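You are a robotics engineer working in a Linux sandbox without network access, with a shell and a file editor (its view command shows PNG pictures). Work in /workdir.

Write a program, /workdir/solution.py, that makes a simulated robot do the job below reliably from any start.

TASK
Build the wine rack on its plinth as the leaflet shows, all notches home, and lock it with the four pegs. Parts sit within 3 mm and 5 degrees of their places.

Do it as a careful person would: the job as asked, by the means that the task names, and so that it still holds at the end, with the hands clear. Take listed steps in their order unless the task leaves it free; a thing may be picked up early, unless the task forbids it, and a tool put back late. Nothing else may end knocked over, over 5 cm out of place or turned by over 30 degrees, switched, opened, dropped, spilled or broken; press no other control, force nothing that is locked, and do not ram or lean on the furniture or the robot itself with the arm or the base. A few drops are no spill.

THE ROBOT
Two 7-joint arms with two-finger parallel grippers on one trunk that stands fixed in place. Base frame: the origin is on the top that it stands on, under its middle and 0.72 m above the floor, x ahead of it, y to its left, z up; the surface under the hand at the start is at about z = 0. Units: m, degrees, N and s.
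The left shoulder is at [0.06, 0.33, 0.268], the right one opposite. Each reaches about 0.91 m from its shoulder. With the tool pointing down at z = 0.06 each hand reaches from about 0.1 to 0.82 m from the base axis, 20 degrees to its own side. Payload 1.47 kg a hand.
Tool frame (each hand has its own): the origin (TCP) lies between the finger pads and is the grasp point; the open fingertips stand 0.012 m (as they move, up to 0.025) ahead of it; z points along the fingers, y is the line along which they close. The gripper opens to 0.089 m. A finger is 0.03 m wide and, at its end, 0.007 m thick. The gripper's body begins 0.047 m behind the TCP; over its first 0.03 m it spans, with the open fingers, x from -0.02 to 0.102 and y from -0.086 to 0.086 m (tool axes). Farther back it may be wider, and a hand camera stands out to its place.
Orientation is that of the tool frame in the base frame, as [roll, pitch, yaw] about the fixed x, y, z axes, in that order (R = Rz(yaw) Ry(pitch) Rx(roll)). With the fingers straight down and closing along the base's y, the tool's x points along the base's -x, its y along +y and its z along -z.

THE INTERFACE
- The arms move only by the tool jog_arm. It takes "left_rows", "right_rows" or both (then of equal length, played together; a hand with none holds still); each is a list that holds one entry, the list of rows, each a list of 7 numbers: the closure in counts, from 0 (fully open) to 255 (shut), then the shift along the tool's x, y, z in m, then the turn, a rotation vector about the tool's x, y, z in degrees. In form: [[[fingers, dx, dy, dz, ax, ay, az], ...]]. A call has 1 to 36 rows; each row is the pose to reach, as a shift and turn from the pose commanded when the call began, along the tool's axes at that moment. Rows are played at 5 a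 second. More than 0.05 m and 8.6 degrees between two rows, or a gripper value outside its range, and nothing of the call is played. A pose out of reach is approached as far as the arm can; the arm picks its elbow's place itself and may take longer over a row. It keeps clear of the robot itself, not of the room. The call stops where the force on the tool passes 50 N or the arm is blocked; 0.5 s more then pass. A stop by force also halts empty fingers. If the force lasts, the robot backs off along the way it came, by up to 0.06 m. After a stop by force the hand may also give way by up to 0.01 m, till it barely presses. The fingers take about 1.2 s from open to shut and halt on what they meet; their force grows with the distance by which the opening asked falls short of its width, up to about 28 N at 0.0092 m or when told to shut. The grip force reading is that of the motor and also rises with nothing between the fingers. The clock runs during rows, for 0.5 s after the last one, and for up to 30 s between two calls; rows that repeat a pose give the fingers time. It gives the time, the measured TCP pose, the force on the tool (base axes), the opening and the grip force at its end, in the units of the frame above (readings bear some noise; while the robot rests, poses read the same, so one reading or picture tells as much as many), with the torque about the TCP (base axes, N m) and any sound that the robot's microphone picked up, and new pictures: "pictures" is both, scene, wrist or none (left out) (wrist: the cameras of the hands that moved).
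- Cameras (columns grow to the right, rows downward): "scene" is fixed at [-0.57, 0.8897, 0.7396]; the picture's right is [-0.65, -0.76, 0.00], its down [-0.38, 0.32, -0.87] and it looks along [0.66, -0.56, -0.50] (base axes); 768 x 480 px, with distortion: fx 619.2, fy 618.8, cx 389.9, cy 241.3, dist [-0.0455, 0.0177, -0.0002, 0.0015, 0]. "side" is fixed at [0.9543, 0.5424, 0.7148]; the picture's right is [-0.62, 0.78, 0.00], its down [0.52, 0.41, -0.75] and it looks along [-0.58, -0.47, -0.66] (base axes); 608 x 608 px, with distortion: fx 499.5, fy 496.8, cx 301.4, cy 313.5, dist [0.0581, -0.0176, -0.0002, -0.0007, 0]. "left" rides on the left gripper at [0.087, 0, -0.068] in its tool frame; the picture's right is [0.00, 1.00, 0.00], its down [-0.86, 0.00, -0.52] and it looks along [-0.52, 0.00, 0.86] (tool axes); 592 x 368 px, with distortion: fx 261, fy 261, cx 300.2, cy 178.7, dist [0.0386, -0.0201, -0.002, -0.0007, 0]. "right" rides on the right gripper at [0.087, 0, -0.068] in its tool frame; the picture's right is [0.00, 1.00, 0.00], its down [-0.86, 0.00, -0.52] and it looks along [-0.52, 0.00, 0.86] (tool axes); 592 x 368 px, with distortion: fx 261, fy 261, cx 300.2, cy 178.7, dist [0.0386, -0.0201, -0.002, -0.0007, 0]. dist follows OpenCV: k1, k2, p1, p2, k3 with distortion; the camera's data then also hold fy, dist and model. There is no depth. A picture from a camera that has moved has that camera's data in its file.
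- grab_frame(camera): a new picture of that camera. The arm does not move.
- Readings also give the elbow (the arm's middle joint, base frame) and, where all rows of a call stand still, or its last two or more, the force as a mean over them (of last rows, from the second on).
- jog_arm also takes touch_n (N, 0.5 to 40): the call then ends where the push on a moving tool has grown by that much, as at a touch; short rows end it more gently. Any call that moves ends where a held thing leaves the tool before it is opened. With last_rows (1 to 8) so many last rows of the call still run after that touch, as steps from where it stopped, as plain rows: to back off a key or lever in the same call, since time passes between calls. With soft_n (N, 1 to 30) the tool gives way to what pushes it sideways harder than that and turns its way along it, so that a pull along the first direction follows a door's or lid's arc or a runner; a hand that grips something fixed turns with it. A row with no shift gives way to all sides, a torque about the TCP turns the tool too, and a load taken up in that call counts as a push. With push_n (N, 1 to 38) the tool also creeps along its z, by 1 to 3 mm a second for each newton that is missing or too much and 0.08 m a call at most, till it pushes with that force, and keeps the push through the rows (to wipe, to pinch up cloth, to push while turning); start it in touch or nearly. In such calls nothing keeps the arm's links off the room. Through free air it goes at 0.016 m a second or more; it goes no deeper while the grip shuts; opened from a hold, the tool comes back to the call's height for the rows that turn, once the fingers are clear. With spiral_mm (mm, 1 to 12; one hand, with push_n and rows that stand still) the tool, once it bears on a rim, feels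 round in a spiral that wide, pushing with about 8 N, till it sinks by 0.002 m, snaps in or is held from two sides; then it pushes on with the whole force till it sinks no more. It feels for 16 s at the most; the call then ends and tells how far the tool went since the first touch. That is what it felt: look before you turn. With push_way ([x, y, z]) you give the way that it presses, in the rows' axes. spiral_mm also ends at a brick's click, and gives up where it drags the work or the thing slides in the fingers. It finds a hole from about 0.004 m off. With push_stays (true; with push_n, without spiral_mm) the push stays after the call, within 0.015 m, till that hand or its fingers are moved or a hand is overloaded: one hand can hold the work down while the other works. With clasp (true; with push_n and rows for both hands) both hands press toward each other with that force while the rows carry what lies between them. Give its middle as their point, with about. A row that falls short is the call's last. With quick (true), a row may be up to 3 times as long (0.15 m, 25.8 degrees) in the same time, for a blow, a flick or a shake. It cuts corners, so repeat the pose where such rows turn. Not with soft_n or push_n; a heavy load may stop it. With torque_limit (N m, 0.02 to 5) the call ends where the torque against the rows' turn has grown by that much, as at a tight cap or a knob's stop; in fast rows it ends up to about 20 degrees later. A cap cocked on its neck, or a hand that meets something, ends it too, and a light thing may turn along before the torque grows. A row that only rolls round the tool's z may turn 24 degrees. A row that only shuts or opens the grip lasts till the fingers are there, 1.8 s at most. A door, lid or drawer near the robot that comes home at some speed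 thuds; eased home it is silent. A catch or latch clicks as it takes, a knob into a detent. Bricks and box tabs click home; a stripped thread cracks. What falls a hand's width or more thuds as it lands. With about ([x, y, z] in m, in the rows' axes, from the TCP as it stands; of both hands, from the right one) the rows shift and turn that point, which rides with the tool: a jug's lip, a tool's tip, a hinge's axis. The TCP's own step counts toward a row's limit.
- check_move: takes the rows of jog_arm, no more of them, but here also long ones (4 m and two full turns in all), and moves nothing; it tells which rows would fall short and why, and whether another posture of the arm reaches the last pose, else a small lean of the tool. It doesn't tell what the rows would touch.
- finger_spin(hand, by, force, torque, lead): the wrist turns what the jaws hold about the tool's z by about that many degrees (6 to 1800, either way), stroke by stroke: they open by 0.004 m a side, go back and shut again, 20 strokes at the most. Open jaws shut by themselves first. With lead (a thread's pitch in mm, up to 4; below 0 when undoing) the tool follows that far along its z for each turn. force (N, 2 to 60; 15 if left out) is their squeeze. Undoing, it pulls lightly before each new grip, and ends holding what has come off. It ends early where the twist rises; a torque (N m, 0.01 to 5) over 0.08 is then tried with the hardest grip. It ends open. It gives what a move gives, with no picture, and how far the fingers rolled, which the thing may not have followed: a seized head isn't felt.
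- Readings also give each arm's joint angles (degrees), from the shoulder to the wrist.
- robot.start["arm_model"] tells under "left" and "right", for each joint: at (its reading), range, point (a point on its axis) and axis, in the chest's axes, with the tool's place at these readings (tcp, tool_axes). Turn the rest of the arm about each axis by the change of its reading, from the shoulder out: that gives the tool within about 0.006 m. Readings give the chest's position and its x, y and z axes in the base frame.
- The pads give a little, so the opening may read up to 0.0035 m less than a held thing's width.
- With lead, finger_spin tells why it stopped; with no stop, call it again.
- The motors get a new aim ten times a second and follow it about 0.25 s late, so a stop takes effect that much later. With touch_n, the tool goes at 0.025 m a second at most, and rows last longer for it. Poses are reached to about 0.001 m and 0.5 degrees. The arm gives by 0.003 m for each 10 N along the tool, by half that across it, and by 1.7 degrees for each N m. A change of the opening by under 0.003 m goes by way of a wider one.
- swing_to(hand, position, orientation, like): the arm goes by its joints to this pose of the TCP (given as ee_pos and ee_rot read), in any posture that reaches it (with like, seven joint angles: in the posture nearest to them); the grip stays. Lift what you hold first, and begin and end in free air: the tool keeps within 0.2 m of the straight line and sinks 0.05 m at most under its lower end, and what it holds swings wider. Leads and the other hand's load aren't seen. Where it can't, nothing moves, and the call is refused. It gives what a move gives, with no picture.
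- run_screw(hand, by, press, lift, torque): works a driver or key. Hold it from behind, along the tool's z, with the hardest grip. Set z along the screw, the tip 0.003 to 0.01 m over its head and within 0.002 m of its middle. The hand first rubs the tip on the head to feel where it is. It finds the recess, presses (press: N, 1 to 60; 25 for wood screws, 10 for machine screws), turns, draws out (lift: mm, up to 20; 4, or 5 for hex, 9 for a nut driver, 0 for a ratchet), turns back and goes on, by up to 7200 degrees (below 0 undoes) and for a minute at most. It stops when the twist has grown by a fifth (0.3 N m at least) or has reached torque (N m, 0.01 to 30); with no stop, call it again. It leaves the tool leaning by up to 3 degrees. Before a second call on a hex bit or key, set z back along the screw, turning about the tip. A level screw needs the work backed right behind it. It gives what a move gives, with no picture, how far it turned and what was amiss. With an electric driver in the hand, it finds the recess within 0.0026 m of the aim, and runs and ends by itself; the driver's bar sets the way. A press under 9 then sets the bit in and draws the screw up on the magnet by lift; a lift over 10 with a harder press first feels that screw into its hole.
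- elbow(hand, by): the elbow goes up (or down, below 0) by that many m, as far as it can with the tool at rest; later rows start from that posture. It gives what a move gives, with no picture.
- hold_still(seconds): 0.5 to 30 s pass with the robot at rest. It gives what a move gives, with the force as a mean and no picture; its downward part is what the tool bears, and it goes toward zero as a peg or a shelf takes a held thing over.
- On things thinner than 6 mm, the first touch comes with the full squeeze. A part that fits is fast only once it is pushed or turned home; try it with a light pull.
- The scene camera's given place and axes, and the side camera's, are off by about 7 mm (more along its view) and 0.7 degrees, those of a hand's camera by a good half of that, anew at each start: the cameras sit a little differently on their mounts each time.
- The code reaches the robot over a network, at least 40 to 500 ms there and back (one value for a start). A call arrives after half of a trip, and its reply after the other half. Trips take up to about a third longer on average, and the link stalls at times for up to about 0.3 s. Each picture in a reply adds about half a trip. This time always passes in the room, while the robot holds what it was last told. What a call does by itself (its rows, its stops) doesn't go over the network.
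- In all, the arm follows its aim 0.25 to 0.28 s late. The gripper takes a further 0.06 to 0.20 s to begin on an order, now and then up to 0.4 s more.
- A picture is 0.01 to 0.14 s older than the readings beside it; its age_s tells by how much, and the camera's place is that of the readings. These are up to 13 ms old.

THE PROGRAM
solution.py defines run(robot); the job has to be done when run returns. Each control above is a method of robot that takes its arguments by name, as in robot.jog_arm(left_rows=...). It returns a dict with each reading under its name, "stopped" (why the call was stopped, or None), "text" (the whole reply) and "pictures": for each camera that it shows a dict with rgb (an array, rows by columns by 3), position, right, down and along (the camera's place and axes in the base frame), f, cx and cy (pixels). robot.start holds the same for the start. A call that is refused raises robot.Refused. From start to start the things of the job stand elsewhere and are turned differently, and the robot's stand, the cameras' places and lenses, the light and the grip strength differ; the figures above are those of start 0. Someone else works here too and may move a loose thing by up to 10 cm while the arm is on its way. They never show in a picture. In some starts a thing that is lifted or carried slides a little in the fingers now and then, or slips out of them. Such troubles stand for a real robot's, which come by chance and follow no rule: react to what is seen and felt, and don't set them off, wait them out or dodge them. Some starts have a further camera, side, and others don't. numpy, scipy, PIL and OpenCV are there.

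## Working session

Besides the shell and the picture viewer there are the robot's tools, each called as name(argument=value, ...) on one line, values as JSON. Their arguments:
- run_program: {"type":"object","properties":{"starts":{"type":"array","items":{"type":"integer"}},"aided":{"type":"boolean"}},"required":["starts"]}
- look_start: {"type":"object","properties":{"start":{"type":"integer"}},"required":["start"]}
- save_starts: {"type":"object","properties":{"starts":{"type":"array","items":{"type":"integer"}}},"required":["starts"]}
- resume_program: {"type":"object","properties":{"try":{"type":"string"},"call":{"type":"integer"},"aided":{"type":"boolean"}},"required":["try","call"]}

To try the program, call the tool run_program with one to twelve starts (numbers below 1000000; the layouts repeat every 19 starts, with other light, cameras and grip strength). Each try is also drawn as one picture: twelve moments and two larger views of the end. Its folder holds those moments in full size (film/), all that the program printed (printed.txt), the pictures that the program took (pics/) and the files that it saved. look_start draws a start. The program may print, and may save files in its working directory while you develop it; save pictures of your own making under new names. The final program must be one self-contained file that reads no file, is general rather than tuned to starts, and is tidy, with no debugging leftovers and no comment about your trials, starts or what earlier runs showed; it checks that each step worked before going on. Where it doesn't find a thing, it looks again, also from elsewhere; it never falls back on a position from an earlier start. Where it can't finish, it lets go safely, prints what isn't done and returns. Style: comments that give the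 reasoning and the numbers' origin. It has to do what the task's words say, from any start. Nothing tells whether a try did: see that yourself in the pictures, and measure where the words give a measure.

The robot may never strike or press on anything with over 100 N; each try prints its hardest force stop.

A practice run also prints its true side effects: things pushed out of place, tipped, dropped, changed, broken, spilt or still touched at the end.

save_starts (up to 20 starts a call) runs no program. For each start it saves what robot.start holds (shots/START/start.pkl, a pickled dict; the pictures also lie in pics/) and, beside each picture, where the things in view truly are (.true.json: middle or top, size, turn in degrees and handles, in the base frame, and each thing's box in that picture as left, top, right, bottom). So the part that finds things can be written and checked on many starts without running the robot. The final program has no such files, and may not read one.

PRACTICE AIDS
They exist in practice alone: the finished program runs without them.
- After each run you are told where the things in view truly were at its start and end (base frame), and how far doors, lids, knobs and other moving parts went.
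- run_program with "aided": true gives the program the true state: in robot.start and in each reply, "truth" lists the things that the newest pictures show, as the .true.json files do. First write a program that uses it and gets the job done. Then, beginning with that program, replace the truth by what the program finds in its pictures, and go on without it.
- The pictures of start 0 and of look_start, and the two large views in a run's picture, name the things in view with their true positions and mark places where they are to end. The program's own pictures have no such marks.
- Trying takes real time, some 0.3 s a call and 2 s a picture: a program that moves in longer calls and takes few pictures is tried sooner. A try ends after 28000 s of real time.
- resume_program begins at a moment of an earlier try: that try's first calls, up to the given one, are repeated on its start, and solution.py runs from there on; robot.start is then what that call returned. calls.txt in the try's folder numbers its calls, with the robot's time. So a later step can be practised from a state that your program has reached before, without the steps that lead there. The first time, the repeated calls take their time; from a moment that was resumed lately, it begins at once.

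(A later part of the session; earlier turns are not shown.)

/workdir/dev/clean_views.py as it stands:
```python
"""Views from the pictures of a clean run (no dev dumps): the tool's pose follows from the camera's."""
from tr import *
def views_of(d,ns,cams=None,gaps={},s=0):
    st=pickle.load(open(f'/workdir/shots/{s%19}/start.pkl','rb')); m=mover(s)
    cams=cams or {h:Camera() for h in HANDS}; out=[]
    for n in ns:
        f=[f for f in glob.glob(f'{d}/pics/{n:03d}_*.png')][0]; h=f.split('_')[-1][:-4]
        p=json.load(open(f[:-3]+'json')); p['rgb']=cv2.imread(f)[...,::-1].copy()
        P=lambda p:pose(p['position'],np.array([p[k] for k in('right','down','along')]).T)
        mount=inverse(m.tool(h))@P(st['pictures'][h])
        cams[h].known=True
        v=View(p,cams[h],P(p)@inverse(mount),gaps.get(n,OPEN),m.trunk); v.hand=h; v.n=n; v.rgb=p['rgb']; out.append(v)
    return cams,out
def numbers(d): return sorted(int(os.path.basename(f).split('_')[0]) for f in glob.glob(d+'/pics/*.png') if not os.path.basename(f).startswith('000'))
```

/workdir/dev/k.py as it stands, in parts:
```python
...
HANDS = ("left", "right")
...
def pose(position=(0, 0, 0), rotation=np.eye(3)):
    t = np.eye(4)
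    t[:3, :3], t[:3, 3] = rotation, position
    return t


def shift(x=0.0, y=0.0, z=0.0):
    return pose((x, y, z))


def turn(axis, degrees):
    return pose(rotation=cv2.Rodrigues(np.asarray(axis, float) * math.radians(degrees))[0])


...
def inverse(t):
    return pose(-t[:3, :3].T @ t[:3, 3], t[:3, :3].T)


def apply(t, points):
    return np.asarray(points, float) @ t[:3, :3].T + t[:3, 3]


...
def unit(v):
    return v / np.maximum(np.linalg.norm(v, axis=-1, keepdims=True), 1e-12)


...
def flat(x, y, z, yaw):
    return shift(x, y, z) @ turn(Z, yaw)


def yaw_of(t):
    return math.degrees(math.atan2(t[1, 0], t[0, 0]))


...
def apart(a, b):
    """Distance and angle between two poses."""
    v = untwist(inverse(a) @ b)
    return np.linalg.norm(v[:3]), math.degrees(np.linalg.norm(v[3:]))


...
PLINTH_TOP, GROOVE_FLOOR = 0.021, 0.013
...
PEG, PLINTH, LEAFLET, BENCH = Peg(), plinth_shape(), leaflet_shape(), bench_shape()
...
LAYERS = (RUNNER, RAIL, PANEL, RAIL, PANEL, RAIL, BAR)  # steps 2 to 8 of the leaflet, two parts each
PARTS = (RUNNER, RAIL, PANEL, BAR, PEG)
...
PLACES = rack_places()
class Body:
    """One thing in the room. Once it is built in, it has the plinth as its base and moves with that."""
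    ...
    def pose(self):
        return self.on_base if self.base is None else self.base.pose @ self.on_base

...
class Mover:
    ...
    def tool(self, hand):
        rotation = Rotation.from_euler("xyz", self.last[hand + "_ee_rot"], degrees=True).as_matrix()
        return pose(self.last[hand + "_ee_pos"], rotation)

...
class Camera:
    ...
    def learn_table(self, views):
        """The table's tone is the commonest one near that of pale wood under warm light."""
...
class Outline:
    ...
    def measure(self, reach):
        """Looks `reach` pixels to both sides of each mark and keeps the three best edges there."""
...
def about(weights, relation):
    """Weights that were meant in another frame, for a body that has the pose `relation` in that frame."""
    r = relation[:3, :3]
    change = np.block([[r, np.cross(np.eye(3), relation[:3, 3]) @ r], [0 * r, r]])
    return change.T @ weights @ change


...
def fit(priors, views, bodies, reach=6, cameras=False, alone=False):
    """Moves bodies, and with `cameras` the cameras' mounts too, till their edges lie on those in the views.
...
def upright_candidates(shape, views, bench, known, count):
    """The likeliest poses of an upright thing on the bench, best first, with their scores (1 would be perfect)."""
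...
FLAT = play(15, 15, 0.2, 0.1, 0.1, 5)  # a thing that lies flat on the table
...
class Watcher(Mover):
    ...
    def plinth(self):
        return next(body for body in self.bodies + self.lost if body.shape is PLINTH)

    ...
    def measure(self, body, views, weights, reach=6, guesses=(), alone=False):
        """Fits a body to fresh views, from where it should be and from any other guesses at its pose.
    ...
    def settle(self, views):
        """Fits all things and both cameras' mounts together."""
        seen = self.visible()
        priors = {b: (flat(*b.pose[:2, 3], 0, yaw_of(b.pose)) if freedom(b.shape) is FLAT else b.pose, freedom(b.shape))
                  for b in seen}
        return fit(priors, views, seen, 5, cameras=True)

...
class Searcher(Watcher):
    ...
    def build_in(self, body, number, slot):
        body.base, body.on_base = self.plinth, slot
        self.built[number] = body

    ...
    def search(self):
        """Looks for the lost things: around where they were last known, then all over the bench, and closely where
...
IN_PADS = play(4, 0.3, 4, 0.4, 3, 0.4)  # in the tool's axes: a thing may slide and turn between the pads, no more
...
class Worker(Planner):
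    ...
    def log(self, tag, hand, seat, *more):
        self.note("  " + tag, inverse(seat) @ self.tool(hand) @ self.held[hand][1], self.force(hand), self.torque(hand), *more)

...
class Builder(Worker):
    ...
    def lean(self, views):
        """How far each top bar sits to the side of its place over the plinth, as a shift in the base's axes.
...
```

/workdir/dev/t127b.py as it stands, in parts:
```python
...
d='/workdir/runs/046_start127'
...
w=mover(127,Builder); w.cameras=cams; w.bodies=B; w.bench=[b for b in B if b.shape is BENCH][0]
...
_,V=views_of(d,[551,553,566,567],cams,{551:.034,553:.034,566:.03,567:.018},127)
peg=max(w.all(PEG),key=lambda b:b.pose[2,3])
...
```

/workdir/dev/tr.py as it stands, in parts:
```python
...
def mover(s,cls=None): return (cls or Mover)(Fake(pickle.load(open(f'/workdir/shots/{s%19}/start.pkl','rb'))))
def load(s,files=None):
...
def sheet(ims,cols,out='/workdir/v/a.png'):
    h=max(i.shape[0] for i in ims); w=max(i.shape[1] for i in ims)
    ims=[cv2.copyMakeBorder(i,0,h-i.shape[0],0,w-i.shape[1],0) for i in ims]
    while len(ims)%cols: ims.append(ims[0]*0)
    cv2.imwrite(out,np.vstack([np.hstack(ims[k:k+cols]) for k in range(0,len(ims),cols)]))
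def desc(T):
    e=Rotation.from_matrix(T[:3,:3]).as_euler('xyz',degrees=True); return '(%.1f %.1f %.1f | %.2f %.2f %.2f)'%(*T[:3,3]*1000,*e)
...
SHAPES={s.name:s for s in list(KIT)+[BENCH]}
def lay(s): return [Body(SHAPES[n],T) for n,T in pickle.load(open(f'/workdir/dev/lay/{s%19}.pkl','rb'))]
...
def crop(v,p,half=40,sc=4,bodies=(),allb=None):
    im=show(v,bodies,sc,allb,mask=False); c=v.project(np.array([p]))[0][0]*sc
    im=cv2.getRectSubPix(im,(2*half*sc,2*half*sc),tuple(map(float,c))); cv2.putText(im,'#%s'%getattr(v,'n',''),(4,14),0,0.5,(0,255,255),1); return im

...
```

View /workdir/v/a.png

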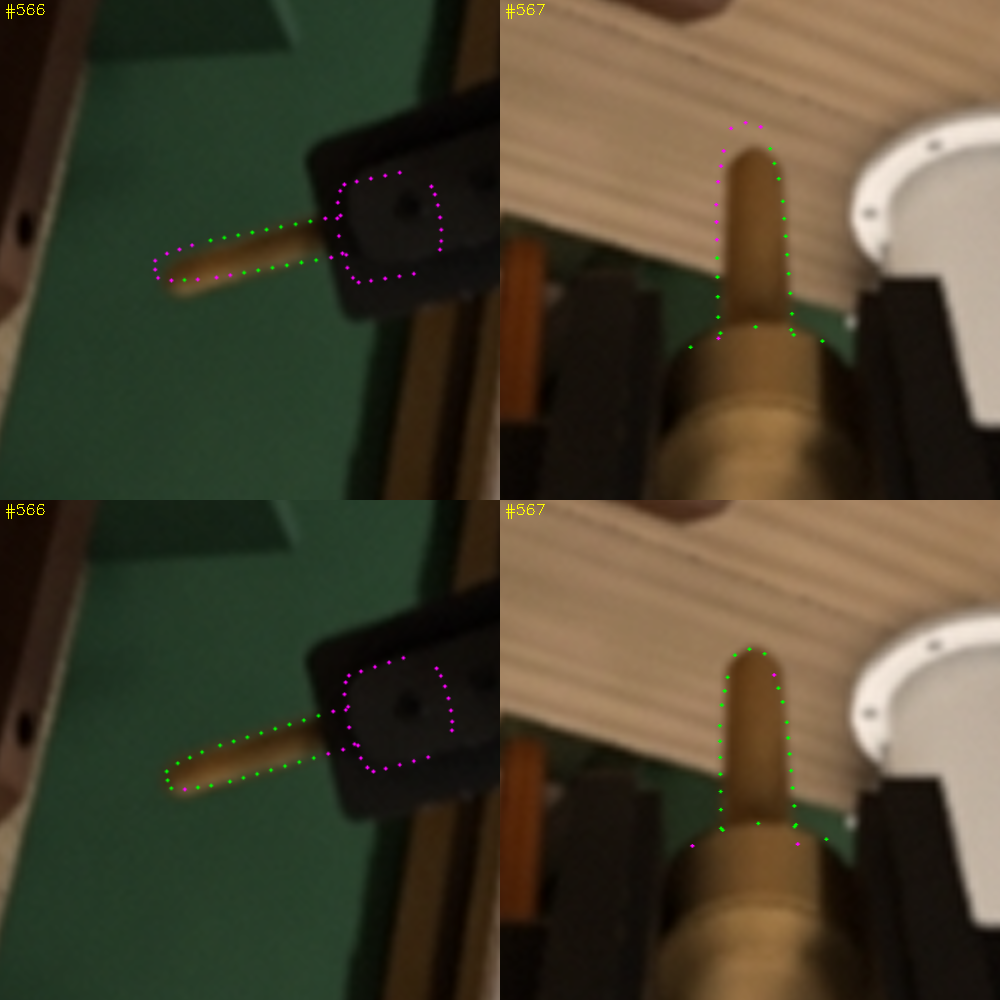

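```bash
cd /workdir/dev && cat >> t127b.py <<'EOF'
_,U=views_of(d,[589,590],cams,{589:.03,590:.03},127)
print('axis believed at hover',V[3].tool[2,:3],' after insertion',U[1].tool[2,:3])
for ang in (6,10,14):
    inh2=shift(*apply(inh,0.006*Z))@turn(Y,ang)@shift(*-apply(inh,0.006*Z))@inh; peg.pose=V[3].tool@inh2; W=about(IN_PADS,inh2)
    print('start axis',inh2[:3,2],w.measure(peg,V[2:3],W,12),w.measure(peg,V[2:],W,5))
EOF
python3 t127b.py | tail -11; cd ..; python3 - <<'EOF'
import glob,re
import numpy as np
rows=[]
for f in sorted(glob.glob('/workdir/runs/03[3-9]_*/log.txt')):
    L=open(f).read().split('\n')
    for i,l in enumerate(L):
        if re.search(r' fit (left|right) peg',l):
            blk=[]
            for m in L[i+1:]:
                if 'checkpoint' in m: break
                blk.append(m)
            ms=[re.search(r'measure peg ([\d.]+) (\d+) ([\d.]+) \((.*)\)',m) for m in blk]; ms=[m for m in ms if m]
            sinks=sum('sink' in m for m in blk); wat=any('watched True' in m for m in blk)
            rows.append((f.split('/')[-2],l.split()[1],wat,sinks,[m.groups() for m in ms[:2]]))
print(len(rows),'pegs; unwatched',sum(not r[2] for r in rows),'sinks',np.bincount([r[3] for r in rows]))
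for r in rows:
    bad=any(float(m[0])<0.45 or float(m[2])<0.28 for m in r[4])
    if bad or r[3]>1 or not r[2]: print(r)
EOF
```

```text
seat (338.2 -17.1 294.5 | 0.07 0.28 0.83) (338.4 -17.5 294.5 | 0.07 0.28 0.83)
axis believed at hover [-0.28444753  0.05250573 -0.95743615]  after insertion [-0.16846488  0.03199889 -0.98531919]
  measure peg 0.42115076284983594 53 0.2521718599410943 (-0.5 -0.9 -3.3 | -7.50 4.77 -0.53)
  measure peg 0.5500858250611798 85 0.2837890216729923 (0.7 0.8 5.1 | -2.33 1.02 -0.06)
start axis [-0.21677022  0.02414024 -0.97592414] True True
  measure peg 0.2651689734823361 53 0.20727120325511864 (-1.7 -2.8 -2.3 | -6.06 3.87 -0.38)
  measure peg 0.37766710715169904 90 0.34343688177300163 (-1.3 -2.4 -2.1 | -2.92 1.68 -0.12)
start axis [-0.28431921  0.02414024 -0.95842571] False False
  measure peg 0.24102816354393336 53 0.16076510518432277 (-4.1 -6.3 0.1 | -2.16 1.39 -0.09)
  measure peg 0.3545796471170657 91 0.32205113765365984 (-1.6 -2.8 -2.0 | -5.01 3.09 -0.27)
start axis [-0.35048302  0.02414024 -0.93625793] False False
48 pegs; unwatched 0 sinks [ 0 47  1]
('038_start100', '#612', True, 1, [('0.000', '5', '0.156', '-0.0 0.0 -0.0 | 0.00 0.00 0.00'), ('0.539', '30', '0.501', '0.3 0.4 -3.3 | 0.55 -0.22 -0.11')])
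('038_start105', '#639', True, 2, [('0.514', '27', '0.508', '0.0 0.1 -1.4 | 1.38 -0.01 -0.00'), ('0.636', '65', '0.540', '-0.3 -0.5 0.7 | 0.98 0.13 0.15')])
```

```bash
cd /workdir/dev && cat > cal46.py <<'EOF'
from clean_views import *
def calibrate(run,s):
    d=f'/workdir/runs/{run}_start{s}'; N=numbers(d)
    # survey pictures = up to the first pair of the same hand two calls apart after >=24 pictures
    cams,S=views_of(d,N[:25],s=s)
    for h in HANDS: cams[h].learn_table([v for v in S[:10] if v.hand==h])
    B=lay(s); w=mover(s,Builder); w.cameras=cams; w.bodies=B; w.bench=[b for b in B if b.shape is BENCH][0]
    P0=w.plinth.pose
    c=upright_candidates(PLINTH,S,w.bench.pose,[],3)[0][0]; c=min((c,c@turn(Z,180)),key=lambda t:apart(t,P0)[1]); w.plinth.pose=c
    fit({w.plinth:(w.plinth.pose,FLAT)},S,B,9,True)
    mv=w.plinth.pose@inverse(P0)
    for _ in range(2): r=w.settle(S)
    print(s,[desc(cams[h].error) for h in HANDS],desc(w.plinth.pose),desc(mv),'%.2f'%r[w.plinth].share,'%.2f'%np.mean([r[b].share for b in B if b.shape in LAYERS]),flush=True)
    pickle.dump((cams,[(b.shape.name,b.pose) for b in B]),open(f'/tmp/c{s}.pkl','wb'))
def world(s,pegs=False):
    cams,L=pickle.load(open(f'/tmp/c{s}.pkl','rb')); B=[Body(SHAPES[n],T) for n,T in L if SHAPES[n] not in PARTS]
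    w=mover(s,Builder); w.cameras=cams; w.bodies=B; w.bench=[b for b in B if b.shape is BENCH][0]
    for p in PLACES:
        if pegs or p.shape is not PEG:
            b=Body(p.shape,w.plinth.pose@p.slot); B.append(b); w.build_in(b,p.number,p.slot)
    return w
def tools(d,s):
    st=pickle.load(open(f'/workdir/shots/{s%19}/start.pkl','rb')); m=mover(s); out=[]
    P=lambda p:pose(p['position'],np.array([p[k] for k in('right','down','along')]).T)
    for n in numbers(d):
        f=glob.glob(f'{d}/pics/{n:03d}_*.json')[0]; h=f.split('_')[-1][:-5]; c=P(json.load(open(f)))
        out.append((n,h,c@inverse(inverse(m.tool(h))@P(st['pictures'][h])),c))
    return out
if __name__=='__main__':
    for s in map(int,sys.argv[2:]): calibrate(sys.argv[1],s)
EOF
export OMP_NUM_THREADS=1 OPENBLAS_NUM_THREADS=1; (python3 cal46.py 046 119 120 121 122 123 124 > /tmp/o1 2>&1 & python3 cal46.py 046 125 126 127 128 129 130 > /tmp/o2 2>&1; wait); cat /tmp/o1 /tmp/o2
```

```text
119 ['(2.2 2.4 6.6 | 0.11 0.23 -0.05)', '(1.2 0.7 -0.5 | 0.11 0.13 -0.17)'] (362.2 139.1 -0.5 | -0.02 -0.12 -90.37) (-0.5 -1.2 0.1 | -0.03 -0.08 -0.04) 0.72 0.73
120 ['(-1.8 1.0 -8.3 | 0.31 -0.29 -0.26)', '(1.9 0.4 -3.8 | -0.17 -0.02 0.19)'] (536.6 133.9 -0.8 | -0.13 0.02 -175.04) (0.7 0.1 -0.0 | 0.13 -0.00 -0.02) 0.77 0.74
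121 ['(-2.5 0.5 -4.3 | -0.07 0.27 -0.06)', '(1.1 -3.2 -1.1 | -0.47 -0.17 -0.18)'] (509.8 140.6 -0.6 | -0.06 0.03 92.05) (0.2 -0.2 0.5 | -0.04 -0.02 -0.04) 0.73 0.74
122 ['(0.7 1.3 -9.9 | -0.30 -0.11 -0.11)', '(-2.5 4.1 -8.8 | 0.06 -0.17 0.21)'] (544.6 134.5 -0.4 | -0.08 0.05 92.01) (-0.3 -0.9 -0.7 | -0.01 -0.10 -0.02) 0.70 0.72
123 ['(3.0 -1.9 4.2 | -0.21 0.12 -0.04)', '(6.5 -0.9 11.1 | -0.01 0.19 0.30)'] (319.7 161.5 -0.2 | -0.09 -0.03 -95.37) (-0.1 0.1 1.1 | 0.05 0.10 0.06) 0.76 0.72
124 ['(-0.4 -3.3 -2.7 | 0.09 0.23 -0.33)', '(-1.0 2.1 3.2 | 0.29 0.07 0.04)'] (534.8 -142.8 -0.6 | 0.01 0.05 -3.34) (-0.3 -0.5 0.8 | -0.07 0.09 0.04) 0.76 0.72
125 ['(-1.5 1.2 -2.4 | 0.07 0.05 0.29)', '(4.2 -0.0 -4.1 | -0.18 0.26 0.31)'] (427.2 157.5 -0.5 | 0.01 0.03 -173.96) (0.2 0.1 1.6 | -0.07 0.10 0.04) 0.76 0.75
126 ['(0.0 2.4 1.9 | -0.58 0.32 -0.02)', '(-3.7 -5.0 -1.3 | -0.44 0.10 0.24)'] (541.7 134.7 -0.2 | 0.00 -0.04 -92.13) (-0.4 1.6 0.4 | 0.02 -0.01 -0.02) 0.67 0.73
127 ['(2.8 -0.9 -0.3 | -0.09 0.26 0.07)', '(-2.4 4.9 5.2 | 0.23 -0.04 -0.45)'] (399.7 133.2 -0.5 | -0.03 -0.07 -89.26) (0.9 -0.9 0.5 | -0.00 -0.04 0.06) 0.74 0.70
128 ['(0.5 5.4 10.9 | 0.31 0.16 -0.42)', '(1.8 -0.9 -6.4 | 0.04 -0.15 0.27)'] (404.7 146.8 -0.6 | 0.01 0.03 -155.28) (0.5 -0.2 0.4 | -0.02 -0.01 0.04) 0.76 0.72
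129 ['(2.4 -0.5 9.6 | -0.24 0.32 -0.70)', '(1.1 0.4 0.4 | 0.05 0.40 -0.24)'] (508.1 -203.9 -0.5 | 0.06 0.07 -1.13) (-0.6 -0.0 0.6 | -0.03 0.03 -0.03) 0.77 0.72
130 ['(-1.3 -3.6 -5.7 | -0.37 -0.56 0.01)', '(2.6 0.7 -3.5 | 0.27 0.36 -0.02)'] (535.4 149.2 -0.4 | -0.06 0.09 90.00) (-0.8 0.1 0.1 | -0.03 -0.04 0.00) 0.71 0.72
```

```bash
cd /workdir/dev && cat > lean46.py <<'EOF'
from cal46 import *
def rounds(run,s):
    d=f'/workdir/runs/{run}_start{s}'; w=world(s); c=apply(w.plinth.pose,0.18*Z); T=tools(d,s)
    isr=[abs(np.linalg.norm(t[3][:3,3]-c)-0.44)<0.012 and unit(c-t[3][:3,3])@t[3][:3,2]>0.97 for t in T]
    R=[];cur=[]
    for t,r in list(zip(T,isr))[120:]:
        if r: cur.append(t)
        elif cur: R.append(cur); cur=[]
    if cur: R.append(cur)
    return d,w,R
if __name__=='__main__':
  for s in map(int,sys.argv[2:]):
    d,w,R=rounds(sys.argv[1],s); print('start',s,'yaw',round(yaw_of(w.plinth.pose)))
    for r in R:
        _,V=views_of(d,[t[0] for t in r],w.cameras,collections.defaultdict(lambda:0.03,{t[0]:0.03 for t in r}),s)
        hd=[(t[0],t[1][0],round(math.degrees(math.atan2(*apply(inverse(w.plinth.pose),t[3][:3,3])[1::-1])))) for t in r]
        try: L=w.lean(V); print('  ',hd,[(o[:2]*1000).round(1) for o in L.values()],'plinth',desc(w.plinth.pose),flush=True)
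        except Trouble as e: print('  ',hd,e)
EOF
export OMP_NUM_THREADS=1 OPENBLAS_NUM_THREADS=1; (python3 lean46.py 046 119 120 121 122 123 > /tmp/o1 2>&1 & python3 lean46.py 046 124 125 126 128 129 130 > /tmp/o2 2>&1; wait); cat /tmp/o1 /tmp/o2
```

```text
start 119 yaw -90
   [(701, 'l', -150), (706, 'l', -60), (710, 'l', -30), (715, 'l', 135)] [array([ 0.3, -0.5]), array([-2.4, -0.5])] plinth (362.1 138.9 0.1 | -0.02 -0.06 -90.22)
   [(728, 'l', 150), (734, 'l', -105), (742, 'l', -30), (747, 'l', 135)] [array([-0.1, -0.5]), array([-1.2, -0.5])] plinth (362.2 139.3 0.1 | -0.03 -0.03 -90.26)
start 120 yaw -175
   [(672, 'l', -60), (676, 'l', 30), (680, 'l', 60)] [array([0.2, 2.7]), array([0.3, 1.4])] plinth (536.0 134.2 0.1 | -0.13 -0.01 -175.00)
   [(694, 'l', -120), (699, 'l', -30), (705, 'l', 60)] [array([0.4, 1.4]), array([0.4, 1. ])] plinth (536.2 134.0 0.1 | -0.12 0.02 -175.03)
start 121 yaw 92
   [(635, 'l', 150), (639, 'l', 30), (647, 'l', 120)] [array([ 0.1, -2. ]), array([ 0.6, -2. ])] plinth (510.3 140.5 -0.9 | -0.06 0.07 92.12)
   [(665, 'l', 150), (671, 'l', -30), (674, 'l', 60)] [array([ 1.1, -1.8]), array([ 1.2, -1.8])] plinth (509.4 140.6 -0.3 | -0.04 0.11 92.18)
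   [(688, 'l', 150), (692, 'l', 30), (700, 'l', 120)] [array([ 0.5, -1.5]), array([ 0.4, -1.5])] plinth (510.1 140.3 -0.7 | -0.04 0.10 92.16)
   [(716, 'l', 150), (721, 'l', -30), (724, 'l', 60)] [array([ 1.1, -1.5]), array([ 0.5, -1.5])] plinth (509.3 140.6 -0.7 | -0.01 0.14 92.16)
   [(741, 'l', 150), (746, 'l', 30), (754, 'l', 120)] [array([ 0.2, -1.8]), array([-0. , -1.8])] plinth (510.3 140.5 -1.0 | -0.01 0.14 92.08)
   [(769, 'l', 150), (774, 'l', -30), (777, 'l', 60)] [array([ 0.9, -1.7]), array([ 0.6, -1.7])] plinth (509.4 140.7 -0.5 | 0.01 0.15 92.16)
start 122 yaw 92
   [(728, 'l', 150), (732, 'l', 30), (737, 'l', 120)] [array([ 0.3, -2.2]), array([ 0.8, -2.2])] plinth (545.4 135.0 -0.6 | -0.10 0.04 92.15)
   [(751, 'l', 150), (754, 'l', -30), (767, 'l', 60)] [array([ 1.5, -1.6]), array([ 1.8, -1.6])] plinth (544.2 135.2 0.1 | -0.09 0.03 92.09)
   [(781, 'l', 150), (785, 'l', 30), (790, 'l', 120)] [array([ 0.5, -1.4]), array([-0.2, -1.4])] plinth (545.4 135.2 -0.6 | -0.10 0.03 92.12)
   [(805, 'l', 150), (808, 'l', -30), (820, 'l', 60)] [array([ 1.4, -1.2]), array([ 0.8, -1.2])] plinth (544.6 135.2 -0.4 | -0.09 0.00 92.04)
   [(834, 'l', 150), (838, 'l', 30), (844, 'l', 120)] [array([-0.1, -1.5]), array([ 0.1, -1.5])] plinth (545.5 135.1 -0.8 | -0.11 0.00 92.14)
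   [(858, 'l', 150), (861, 'l', -30), (873, 'l', 60)] [array([ 1.7, -1. ]), array([ 0.9, -1. ])] plinth (544.3 135.2 -0.3 | -0.09 -0.03 92.05)
start 123 yaw -95
   [(677, 'l', -150), (686, 'l', -75), (690, 'l', -30), (696, 'l', 135)] [array([-1.4, -1.3]), array([-0.4, -1.4])] plinth (319.4 162.0 0.0 | -0.10 0.03 -95.39)
   [(710, 'l', 150), (717, 'l', -105), (724, 'l', -30), (727, 'l', 135)] [array([-1.4, -1.7]), array([-0.6, -1.8])] plinth (319.3 162.0 -0.2 | -0.11 -0.00 -95.39)
   [(742, 'l', -150), (750, 'l', -75), (756, 'l', -30), (759, 'l', 135)] [array([-1.4, -0.9]), array([-1. , -0.9])] plinth (319.4 161.9 -0.0 | -0.11 0.03 -95.41)
start 124 yaw -3
   [(697, 'r', -150), (700, 'r', -60), (705, 'r', 120)] [array([-2.1,  0.2]), array([-2.1,  1.3])] plinth (534.9 -142.5 0.4 | 0.01 0.04 -3.40)
   [(724, 'r', 150), (728, 'r', -120), (733, 'r', 120)] [array([-1.1,  0.5]), array([-1. ,  1.2])] plinth (534.4 -143.0 0.2 | -0.02 0.01 -3.32)
start 125 yaw -174
   [(748, 'l', -135), (751, 'l', -60), (755, 'l', 30), (758, 'l', 60)] [array([0.6, 1. ]), array([0.7, 0.3])] plinth (427.3 157.5 -0.1 | 0.01 0.03 -173.98)
   [(773, 'l', -135), (776, 'l', -120), (782, 'l', -15), (791, 'l', 60)] [array([0.4, 0.4]), array([0.5, 0. ])] plinth (427.5 157.7 0.1 | 0.02 -0.03 -173.88)
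start 126 yaw -92
   [(721, 'l', -150), (728, 'l', -60), (732, 'l', -30)] [array([-1.4, -0.5]), array([-2.9, -0.4])] plinth (542.7 134.9 -0.9 | 0.02 -0.03 -91.97)
   [(748, 'l', 165), (751, 'l', -120), (756, 'l', -30)] [array([-0.9, -0.5]), array([-1.7, -0.5])] plinth (541.9 135.0 -1.4 | 0.02 -0.01 -92.01)
start 128 yaw -155
   [(700, 'l', -150), (705, 'l', -75), (711, 'l', 30), (715, 'l', 45)] [array([0.6, 0.3]), array([0.5, 0.4])] plinth (404.6 147.0 0.3 | 0.02 0.03 -155.34)
start 129 yaw -1
   [(683, 'r', -151), (686, 'r', -76), (691, 'r', 120)] [array([-0.9,  1.8]), array([-0.9,  1.7])] plinth (507.1 -204.1 -0.0 | 0.02 0.01 -1.17)
start 130 yaw 90
   [(760, 'l', 150), (764, 'l', 30), (771, 'l', 120)] [array([-0.8, -1.7]), array([-0.7, -1.7])] plinth (534.9 149.4 -1.9 | -0.06 0.11 89.93)
   [(787, 'l', 150), (791, 'l', -15), (794, 'l', 60)] [array([-2. , -1.9]), array([-1.1, -1.9])] plinth (535.2 149.6 -1.6 | -0.02 0.12 90.06)
   [(808, 'l', 150), (812, 'l', 30), (817, 'l', 120)] [array([-1. , -0.9]), array([-1.2, -0.9])] plinth (535.2 149.1 -2.3 | -0.02 0.10 89.93)
   [(832, 'l', 150), (836, 'l', -15), (839, 'l', 60)] [array([-2. , -1.8]), array([-1.1, -1.8])] plinth (535.2 149.5 -1.5 | 0.02 0.12 90.09)
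   [(853, 'l', 150), (857, 'l', 30), (862, 'l', 120)] [array([ 0.3, -1.3]), array([-0.9, -1.3])] plinth (535.2 149.8 -1.9 | 0.02 0.12 89.97)
   [(877, 'l', 150), (881, 'l', -15), (884, 'l', 60)] [array([-0.5, -1.5]), array([-0.2, -1.5])] plinth (535.2 149.6 -1.1 | 0.04 0.08 90.08)
```

```bash
cd /workdir/dev && python3 - <<'EOF'
s=open('cal46.py').read()
s=s.replace("    cams,S=views_of(d,N[:25],s=s)\n","""    pl=[b for b in lay(s) if b.shape is PLINTH][0].pose; T=tools(d,s)[:60]
    last=max(i for i,t in enumerate(T[:45]) for e in (-1,1) for c in [apply(pl,(e*0.12,0,PLINTH_TOP))] if abs(np.linalg.norm(t[3][:3,3]-c)-0.21)<0.004 and unit(c-t[3][:3,3])@t[3][:3,2]>0.98)
    print(last+1,end=' '); cams,S=views_of(d,N[:last+1],s=s)
""")
open('cal46.py','w').write(s)
EOF
export OMP_NUM_THREADS=1 OPENBLAS_NUM_THREADS=1; (python3 cal46.py 046 119 120 121 122 123 124 > /tmp/o1 2>&1 & python3 cal46.py 046 125 126 127 128 129 130 > /tmp/o2 2>&1; wait); cat /tmp/o1 /tmp/o2;  (python3 lean46.py 046 119 120 121 122 123 > /tmp/o1 2>&1 & python3 lean46.py 046 124 125 126 128 129 130 > /tmp/o2 2>&1; wait); cat /tmp/o1 /tmp/o2 | sed 's/array//g'; python3 offsets.py; grep -n "TRUE\|nudge\|lean" ../runs/045_start97/log.txt | tail -22
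```

```text
24 119 ['(2.1 2.4 6.7 | 0.11 0.24 -0.05)', '(1.2 0.7 -0.5 | 0.12 0.12 -0.17)'] (362.2 139.2 -0.5 | -0.01 -0.14 -90.38) (-0.4 -1.3 0.2 | -0.04 -0.07 -0.03) 0.73 0.74
23 120 ['(-1.8 1.2 -8.4 | 0.33 -0.29 -0.26)', '(1.9 0.4 -3.9 | -0.18 -0.02 0.19)'] (536.6 133.9 -0.7 | -0.13 0.02 -175.04) (0.7 0.1 -0.0 | 0.13 -0.00 -0.02) 0.77 0.74
24 121 ['(-2.5 0.5 -4.3 | -0.07 0.27 -0.06)', '(1.1 -3.2 -1.1 | -0.47 -0.17 -0.18)'] (509.8 140.6 -0.6 | -0.03 0.03 92.05) (0.3 -0.2 0.7 | -0.04 0.01 -0.04) 0.74 0.75
24 122 ['(0.7 1.3 -10.0 | -0.30 -0.11 -0.11)', '(-2.5 4.1 -8.8 | 0.06 -0.17 0.21)'] (544.6 134.5 -0.4 | -0.09 0.05 92.01) (-0.3 -0.9 -0.9 | -0.01 -0.12 -0.02) 0.70 0.72
32 123 ['(3.0 -2.1 4.1 | -0.24 0.12 -0.03)', '(6.6 -1.0 11.1 | -0.03 0.18 0.31)'] (319.9 161.4 -0.2 | 0.02 -0.03 -95.39) (0.2 0.3 0.6 | 0.06 0.04 0.01) 0.74 0.71
23 124 ['(-0.4 -3.2 -2.7 | 0.10 0.23 -0.33)', '(-0.5 1.4 3.1 | 0.22 0.02 0.04)'] (534.7 -142.8 -0.6 | 0.02 0.04 -3.34) (-0.3 -0.5 0.8 | -0.07 0.09 0.04) 0.76 0.72
24 125 ['(-1.3 1.3 -2.4 | 0.08 0.03 0.28)', '(4.2 -0.1 -4.1 | -0.18 0.26 0.31)'] (427.2 157.5 -0.5 | 0.01 0.01 -173.95) (0.2 0.1 1.8 | -0.08 0.12 0.04) 0.77 0.75
23 126 ['(0.1 2.5 1.8 | -0.57 0.31 -0.03)', '(-3.7 -5.0 -1.3 | -0.44 0.10 0.24)'] (541.7 134.8 -0.2 | -0.03 -0.05 -92.13) (-0.4 1.7 0.5 | 0.00 -0.00 -0.04) 0.68 0.73
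24 127 ['(2.8 -0.9 -0.1 | -0.09 0.26 0.08)', '(-2.3 5.1 5.3 | 0.27 -0.05 -0.45)'] (399.7 133.2 -0.7 | -0.04 -0.09 -89.26) (0.9 -0.9 0.5 | -0.00 -0.04 0.06) 0.74 0.70
24 128 ['(0.8 5.2 10.9 | 0.29 0.13 -0.42)', '(1.8 -0.8 -6.5 | 0.04 -0.15 0.27)'] (404.6 146.9 -0.6 | -0.00 0.03 -155.28) (0.5 -0.2 0.4 | -0.02 -0.01 0.04) 0.76 0.73
23 129 ['(2.4 -0.5 9.6 | -0.24 0.32 -0.70)', '(1.1 0.4 0.4 | 0.05 0.40 -0.24)'] (508.1 -204.0 -0.5 | 0.06 0.08 -1.13) (-0.6 -0.0 0.6 | -0.03 0.03 -0.03) 0.77 0.72
23 130 ['(-1.2 -3.6 -5.7 | -0.37 -0.57 0.01)', '(2.6 0.7 -3.5 | 0.27 0.36 -0.02)'] (535.4 149.2 -0.3 | -0.07 0.09 90.00) (-0.8 -0.0 0.3 | -0.04 -0.05 -0.00) 0.71 0.72
start 119 yaw -90
   [(701, 'l', -150), (706, 'l', -60), (710, 'l', -30), (715, 'l', 135)] [([ 0.4, -0.6]), ([-2.3, -0.6])] plinth (362.1 138.9 0.2 | -0.02 -0.07 -90.22)
   [(728, 'l', 150), (734, 'l', -105), (742, 'l', -30), (747, 'l', 135)] [([-0.1, -0.5]), ([-1.2, -0.5])] plinth (362.2 139.3 0.2 | -0.02 -0.03 -90.25)
start 120 yaw -175
   [(672, 'l', -60), (676, 'l', 30), (680, 'l', 60)] [([0.2, 2.7]), ([0.3, 1.5])] plinth (536.0 134.2 0.0 | -0.14 -0.00 -175.01)
   [(694, 'l', -120), (699, 'l', -30), (705, 'l', 60)] [([0.2, 1.3]), ([0.2, 1. ])] plinth (536.3 134.0 0.0 | -0.12 0.01 -175.01)
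start 121 yaw 92
   [(635, 'l', 150), (639, 'l', 30), (647, 'l', 120)] [([ 0.1, -2. ]), ([ 0.4, -2. ])] plinth (510.3 140.4 -0.9 | -0.03 0.08 92.10)
   [(665, 'l', 150), (671, 'l', -30), (674, 'l', 60)] [([ 1. , -1.9]), ([ 1.2, -1.9])] plinth (509.3 140.6 -0.3 | -0.01 0.13 92.19)
   [(688, 'l', 150), (692, 'l', 30), (700, 'l', 120)] [([ 0.4, -1.5]), ([ 0.3, -1.5])] plinth (510.1 140.3 -0.7 | -0.02 0.12 92.16)
   [(716, 'l', 150), (721, 'l', -30), (724, 'l', 60)] [([ 1. , -1.6]), ([ 0.5, -1.6])] plinth (509.3 140.6 -0.6 | 0.01 0.14 92.16)
   [(741, 'l', 150), (746, 'l', 30), (754, 'l', 120)] [([ 0.2, -1.8]), ([-0.1, -1.8])] plinth (510.2 140.5 -1.0 | 0.01 0.14 92.07)
   [(769, 'l', 150), (774, 'l', -30), (777, 'l', 60)] [([ 0.9, -1.7]), ([ 0.5, -1.7])] plinth (509.4 140.7 -0.5 | 0.03 0.17 92.16)
start 122 yaw 92
   [(728, 'l', 150), (732, 'l', 30), (737, 'l', 120)] [([ 0.3, -2.2]), ([ 0.8, -2.2])] plinth (545.4 135.0 -0.6 | -0.11 0.05 92.14)
   [(751, 'l', 150), (754, 'l', -30), (767, 'l', 60)] [([ 1.5, -1.6]), ([ 1.8, -1.6])] plinth (544.2 135.2 0.1 | -0.09 0.02 92.09)
   [(781, 'l', 150), (785, 'l', 30), (790, 'l', 120)] [([ 0.5, -1.4]), ([-0.3, -1.5])] plinth (545.5 135.3 -0.7 | -0.11 0.02 92.10)
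   [(805, 'l', 150), (808, 'l', -30), (820, 'l', 60)] [([ 1.4, -1.1]), ([ 0.9, -1.2])] plinth (544.6 135.2 -0.4 | -0.09 0.01 92.04)
   [(834, 'l', 150), (838, 'l', 30), (844, 'l', 120)] [([-0. , -1.5]), ([ 0. , -1.5])] plinth (545.5 135.2 -0.8 | -0.11 0.01 92.11)
   [(858, 'l', 150), (861, 'l', -30), (873, 'l', 60)] [([ 1.7, -1. ]), ([ 1., -1.])] plinth (544.3 135.2 -0.4 | -0.10 -0.02 92.07)
start 123 yaw -95
   [(677, 'l', -150), (686, 'l', -75), (690, 'l', -30), (696, 'l', 135)] [([-1. , -1.5]), ([ 0. , -1.6])] plinth (319.5 162.0 -0.1 | 0.01 0.02 -95.40)
   [(710, 'l', 150), (717, 'l', -105), (724, 'l', -30), (727, 'l', 135)] [([-1. , -1.8]), ([-0.2, -1.9])] plinth (319.4 161.9 -0.3 | -0.01 -0.01 -95.41)
   [(742, 'l', -150), (750, 'l', -75), (756, 'l', -30), (759, 'l', 135)] [([-0.9, -1.1]), ([-0.6, -1.1])] plinth (319.4 161.8 -0.1 | -0.01 -0.00 -95.41)
start 124 yaw -3
   [(697, 'r', -150), (700, 'r', -60), (705, 'r', 120)] [([-2.2,  0.4]), ([-2.1,  1.2])] plinth (534.9 -142.5 0.5 | 0.01 0.04 -3.40)
   [(724, 'r', 150), (728, 'r', -120), (733, 'r', 120)] [([-0.9,  0.4]), ([-0.9,  1.2])] plinth (534.4 -143.0 0.2 | -0.01 0.01 -3.36)
start 125 yaw -174
   [(748, 'l', -135), (751, 'l', -60), (755, 'l', 30), (758, 'l', 60)] [([0.5, 0.9]), ([0.5, 0.4])] plinth (427.2 157.5 -0.1 | 0.00 0.01 -173.97)
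   [(773, 'l', -135), (776, 'l', -120), (782, 'l', -15), (791, 'l', 60)] [([0.3, 0.3]), ([ 0.4, -0.1])] plinth (427.5 157.7 0.2 | 0.02 -0.03 -173.88)
start 126 yaw -92
   [(721, 'l', -150), (728, 'l', -60), (732, 'l', -30)] [([-1.5, -0.5]), ([-2.9, -0.4])] plinth (542.6 134.9 -0.9 | -0.01 -0.03 -91.99)
   [(748, 'l', 165), (751, 'l', -120), (756, 'l', -30)] [([-1. , -0.5]), ([-1.7, -0.5])] plinth (541.9 134.9 -1.4 | -0.01 -0.02 -92.03)
start 128 yaw -155
   [(700, 'l', -150), (705, 'l', -75), (711, 'l', 30), (715, 'l', 45)] [([0.6, 0.2]), ([0.5, 0.3])] plinth (404.6 147.0 0.3 | 0.01 0.04 -155.33)
start 129 yaw -1
   [(683, 'r', -151), (686, 'r', -76), (691, 'r', 120)] [([-0.9,  1.8]), ([-0.9,  1.7])] plinth (507.1 -204.0 -0.0 | 0.03 0.01 -1.17)
start 130 yaw 90
   [(760, 'l', 150), (764, 'l', 30), (771, 'l', 120)] [([-0.8, -1.7]), ([-0.7, -1.7])] plinth (534.9 149.4 -1.8 | -0.08 0.11 89.92)
   [(787, 'l', 150), (791, 'l', -15), (794, 'l', 60)] [([-1.9, -1.8]), ([-1.1, -1.8])] plinth (535.2 149.5 -1.4 | -0.04 0.10 90.05)
   [(808, 'l', 150), (812, 'l', 30), (817, 'l', 120)] [([-0.9, -1. ]), ([-1.1, -1. ])] plinth (535.2 149.1 -2.3 | -0.04 0.09 89.94)
   [(832, 'l', 150), (836, 'l', -15), (839, 'l', 60)] [([-2.2, -1.7]), ([-1.2, -1.7])] plinth (535.5 149.6 -1.7 | -0.00 0.08 90.12)
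   [(853, 'l', 150), (857, 'l', 30), (862, 'l', 120)] [([ 0.4, -1.2]), ([-0.8, -1.2])] plinth (535.2 149.6 -2.0 | -0.00 0.09 89.98)
   [(877, 'l', 150), (881, 'l', -15), (884, 'l', 60)] [([-0.3, -1.5]), ([-0. , -1.5])] plinth (535.1 149.6 -1.3 | 0.02 0.08 90.08)
107 (+0.0,-0.5) (+0.0,-1.0) (+0.0,-0.5) (-0.5,-1.0) (-0.9,-1.5) (-0.4,-2.0) (-0.9,-2.0) top 2.2 worst part 2.7
108 (-0.0,-1.0) (-0.0,-1.0) (-0.0,-1.0) (-1.0,-2.0) (-1.0,-2.0) (-1.0,-2.0) (-1.0,-2.5) top 2.7 worst part 3.2
109 (+0.0,+0.0) (+0.0,+0.0) (+0.2,+0.5) (+0.5,-0.2) (+0.0,+0.0) (+0.5,-0.2) (+0.5,-0.2) top 0.5 worst part 0.9
110 (-0.0,+1.0) (+0.5,+1.0) (+1.0,+1.5) (+0.5,+2.0) (-0.1,+2.5) (-0.0,+2.0) (-0.0,+2.0) top 2.0 worst part 3.0
111 (+0.0,+0.0) (+0.0,+0.0) (-0.5,+0.0) (-0.5,+0.0) (-1.0,+0.0) (-0.5,+0.0) (+0.0,+0.5) top 0.5 worst part 1.0
112 (+0.4,-0.9) (+0.2,-0.5) (+0.7,-0.3) (+0.7,-0.3) (+0.7,-0.3) (+0.7,-0.3) (+0.9,-0.7) top 1.1 worst part 1.3
113 (+0.0,+0.0) (+0.1,+0.5) (+0.2,+1.0) (+0.2,+1.0) (+0.2,+1.0) (-0.2,+1.6) (+0.4,+2.0) top 2.0 worst part 2.0
114 (+0.0,+0.0) (+0.5,+0.0) (+1.0,-0.5) (+1.0,+0.0) (+2.0,-0.5) (+1.5,+0.0) (+2.0,-0.5) top 2.1 worst part 2.2
115 (+0.1,-0.5) (+0.0,+0.0) (+0.5,+0.1) (+0.5,+0.1) (+0.6,-0.4) (+1.2,-0.7) (+1.6,-0.1) top 1.6 worst part 1.6
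116      --     (+0.9,+0.7)      --     (+0.9,+0.7) (+1.1,+1.1) (+1.3,+1.6) (+1.1,+1.1) top 1.6 worst part 2.1
117      --     (-0.4,-1.4) (-0.6,-1.9) (-0.4,-1.4) (-0.4,-1.4) (-0.6,-1.9) (-0.7,-2.4) top 2.5 worst part 3.0
118 (+0.2,+0.7) (+0.2,+0.7) (-0.0,+1.1) (+0.2,+0.7) (-0.0,+1.1) (+0.2,+0.7) (+1.1,+1.1) top 1.6 worst part 1.7
483:   #898 TRUE plinth [ 488 -180] (+0.0,-0.5,0) (+0.5,+0.0,0) (+0.0,+0.5,0) (-0.5,+1.0,0) (+0.0,+1.0,0) (-0.5,+1.5,0) --
500:   #909 TRUE plinth [ 488 -180] (+0.0,-0.5,0) (+0.5,+0.0,0) (+0.0,+0.5,0) (-0.5,+1.0,0) (+0.0,+1.0,0) (-0.5,+1.0,0) --
532:   #937 TRUE plinth [ 488 -180] (+0.0,-0.5,0) (+0.5,+0.0,0) (+0.0,+0.5,0) (-0.5,+1.0,0) (+0.0,+1.0,0) (+0.5,+2.0,0) (+1.0,+1.5,0.5)
534:   #938 TRUE plinth [ 488 -180] (+0.0,-0.5,0) (+0.5,+0.0,0) (+0.0,+0.5,0) (-0.5,+1.0,0) (+0.0,+1.0,0) (+0.0,+1.0,0) (+0.5,+1.0,0.5)
568:   #968 TRUE plinth [ 488 -180] (+0.0,-0.5,0) (+0.5,+0.0,0) (+0.0,+0.5,0) (-0.5,+1.0,0) (+0.0,+1.0,0) (+0.5,+1.0,0) (+1.0,+1.5,0)
570:   #969 TRUE plinth [ 488 -180] (+0.0,-0.5,0) (+0.5,+0.0,0) (+0.0,+0.5,0) (-0.5,+1.0,0) (+0.0,+1.0,0) (+0.5,+1.0,0) (+0.0,+1.0,0)
638:   #1036 TRUE plinth [ 488 -180] (+0.0,-0.5,0) (+0.5,+0.0,0) (+0.0,+0.5,0) (-0.5,+1.0,0) (+0.0,+1.0,0) (+0.5,+1.0,0) (+0.5,+1.0,0)
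639:   #1037 TRUE plinth [ 488 -180] (+0.0,-0.5,0) (+0.5,+0.0,0) (+0.0,+0.5,0) (-0.5,+0.5,0) (+0.0,+1.0,0) (+0.5,+1.0,0) (+1.0,+1.0,0)
641:   #1038 TRUE plinth [ 488 -180] (+0.0,-0.5,0) (+0.0,+0.0,0) (+0.0,+0.0,0) (-0.5,+0.5,0) (-0.5,+0.5,0) (+0.0,+0.5,0) (+0.0,+1.0,0)
643:   #1039 TRUE plinth [ 488 -180] (+0.0,-0.5,0) (+0.0,+0.0,0) (+0.0,+0.0,0) (+0.0,+0.5,0) (+0.0,+1.0,0) (+0.0,+1.0,0) (+0.0,+1.0,0)
645:   #1040 TRUE plinth [ 488 -180] (+0.0,-0.5,0) (+0.0,+0.0,0) (+0.0,+0.0,0) (+0.0,+0.5,0) (+0.0,+0.5,0) (+0.0,+0.5,0) (+0.0,+1.0,0)
680:   #1076 TRUE plinth [ 488 -180] (+0.0,-0.5,0) (+0.0,+0.0,0) (+0.0,+0.0,0) (+0.0,+0.5,0) (+0.0,+0.5,0) (+0.0,+1.0,0) (+0.0,+1.0,0)
682:   #1077 TRUE plinth [ 488 -180] (+0.0,-0.5,0) (+0.0,+0.0,0) (+0.0,+0.0,0) (+0.0,+0.5,0) (+0.0,+0.5,0) (+0.0,+0.5,0) (+0.0,+1.0,0)
803:2310.7 #1191   lean views 4 [[0.726 313 0.685] [0.793 531 0.736] [0.775 614 0.674]]
804:2310.7 #1191 lean top bar at (0.623, -0.117, 0.278) [-0.6016  1.3618  0.    ]
805:2310.7 #1191 nudge right [ 0.6016 -1.3618 -0.    ] (0.0 0.0 32.1 | 180.00 0.00 0.00) 0.030
812:   #1200 TRUE plinth [ 488 -180] (+0.0,-0.5,0) (+0.0,+0.0,0) (+0.0,+0.0,0) (+0.0,+0.5,0) (+0.0,+1.0,0) (+0.0,+1.0,0) (+0.0,+1.0,0)
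814:   #1201 TRUE plinth [ 488 -180] (+0.0,-0.5,0) (+0.0,+0.0,0) (+0.0,+0.0,0) (+0.0,+0.0,0) (+0.0,+0.5,0) (+0.0,+0.5,0) (+0.0,+0.5,0)
815:2329.2 #1201   nudged (0.4 -2.5 -1.0 | 0.06 -0.13 0.10) [-0.5  0.2  0.3]
816:   #1202 TRUE plinth [ 488 -180] (+0.0,-0.5,0) (+0.0,+0.0,0) (+0.0,+0.0,0) (+0.0,+0.0,0) (+0.0,+0.5,0) (+0.0,+0.5,0) (+0.5,+0.0,0)
824:2352.2 #1214   lean views 4 [[0.696 307 0.635] [0.791 528 0.732] [0.766 613 0.661]]
825:2352.2 #1214 lean top bar at (0.623, -0.117, 0.278) [-0.0727  0.3661  0.    ]
```

```bash
cd /workdir/dev && cat > pl46.py <<'EOF'
from lean46 import *
ims=[]
for s,k in ((129,0),(122,0),(126,0)):
    d,w,R=rounds('046',s); r=R[k]
    _,V=views_of(d,[t[0] for t in r],w.cameras,{t[0]:0.03 for t in r},s)
    w.plinth.pose=flat(*w.plinth.pose[:2,3],0,yaw_of(w.plinth.pose))
    for v in V: ims.append(crop(v,apply(w.plinth.pose,0.05*Z),100,3,[w.plinth],w.bodies))
sheet(ims,3)
# does a drifted tilt hide the lean?
d,w,R=rounds('046',129); r=R[0]; _,V=views_of(d,[t[0] for t in r],w.cameras,{t[0]:0.03 for t in r},129)
w.plinth.pose=w.plinth.pose@turn(X,-0.4)@turn(Y,-0.4); print([(o*1000).round(1) for o in w.lean(V).values()],desc(w.plinth.pose))
print([t[0] for t in tools(d,129)][-8:])
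EOF
python3 pl46.py; sed -n '/^def plinth_shape/,/^def leaf/p' ../src/30_shapes.py
```

```text
[array([0.2, 0.6, 0. ]), array([ 0.2,  0.4, -0. ])] (507.0 -204.5 -0.1 | -0.34 -0.20 -1.15)
[641, 659, 660, 672, 673, 683, 686, 691]
def plinth_shape():
    """x runs along the rails. The grooves are 15 x 181 mm."""
    marks = box_marks((-0.178, 0.178, -0.104, 0.104, 0, PLINTH_TOP), 0.012)
    boxes = [(-0.178, 0.178, -0.104, 0.104, 0, GROOVE_FLOOR), (-0.1404, 0.1404, -0.104, 0.104, 0, PLINTH_TOP)]
    for s in (-1, 1):
        boxes += [(*sorted((s * 0.1556, s * 0.178)), -0.104, 0.104, 0, PLINTH_TOP),
                  (-0.178, 0.178, *sorted((s * 0.0906, s * 0.104)), 0, PLINTH_TOP)]
        for t in (-1, 1):
            x, y = s * RAIL_SPAN, t * 0.0906
            marks += line_marks((x - 0.0076, y, PLINTH_TOP), (x + 0.0076, y, PLINTH_TOP), Z, -t * Y, 0.005)
    return Shape("plinth", "yellow", marks, boxes)


def leaflet_shape():
```

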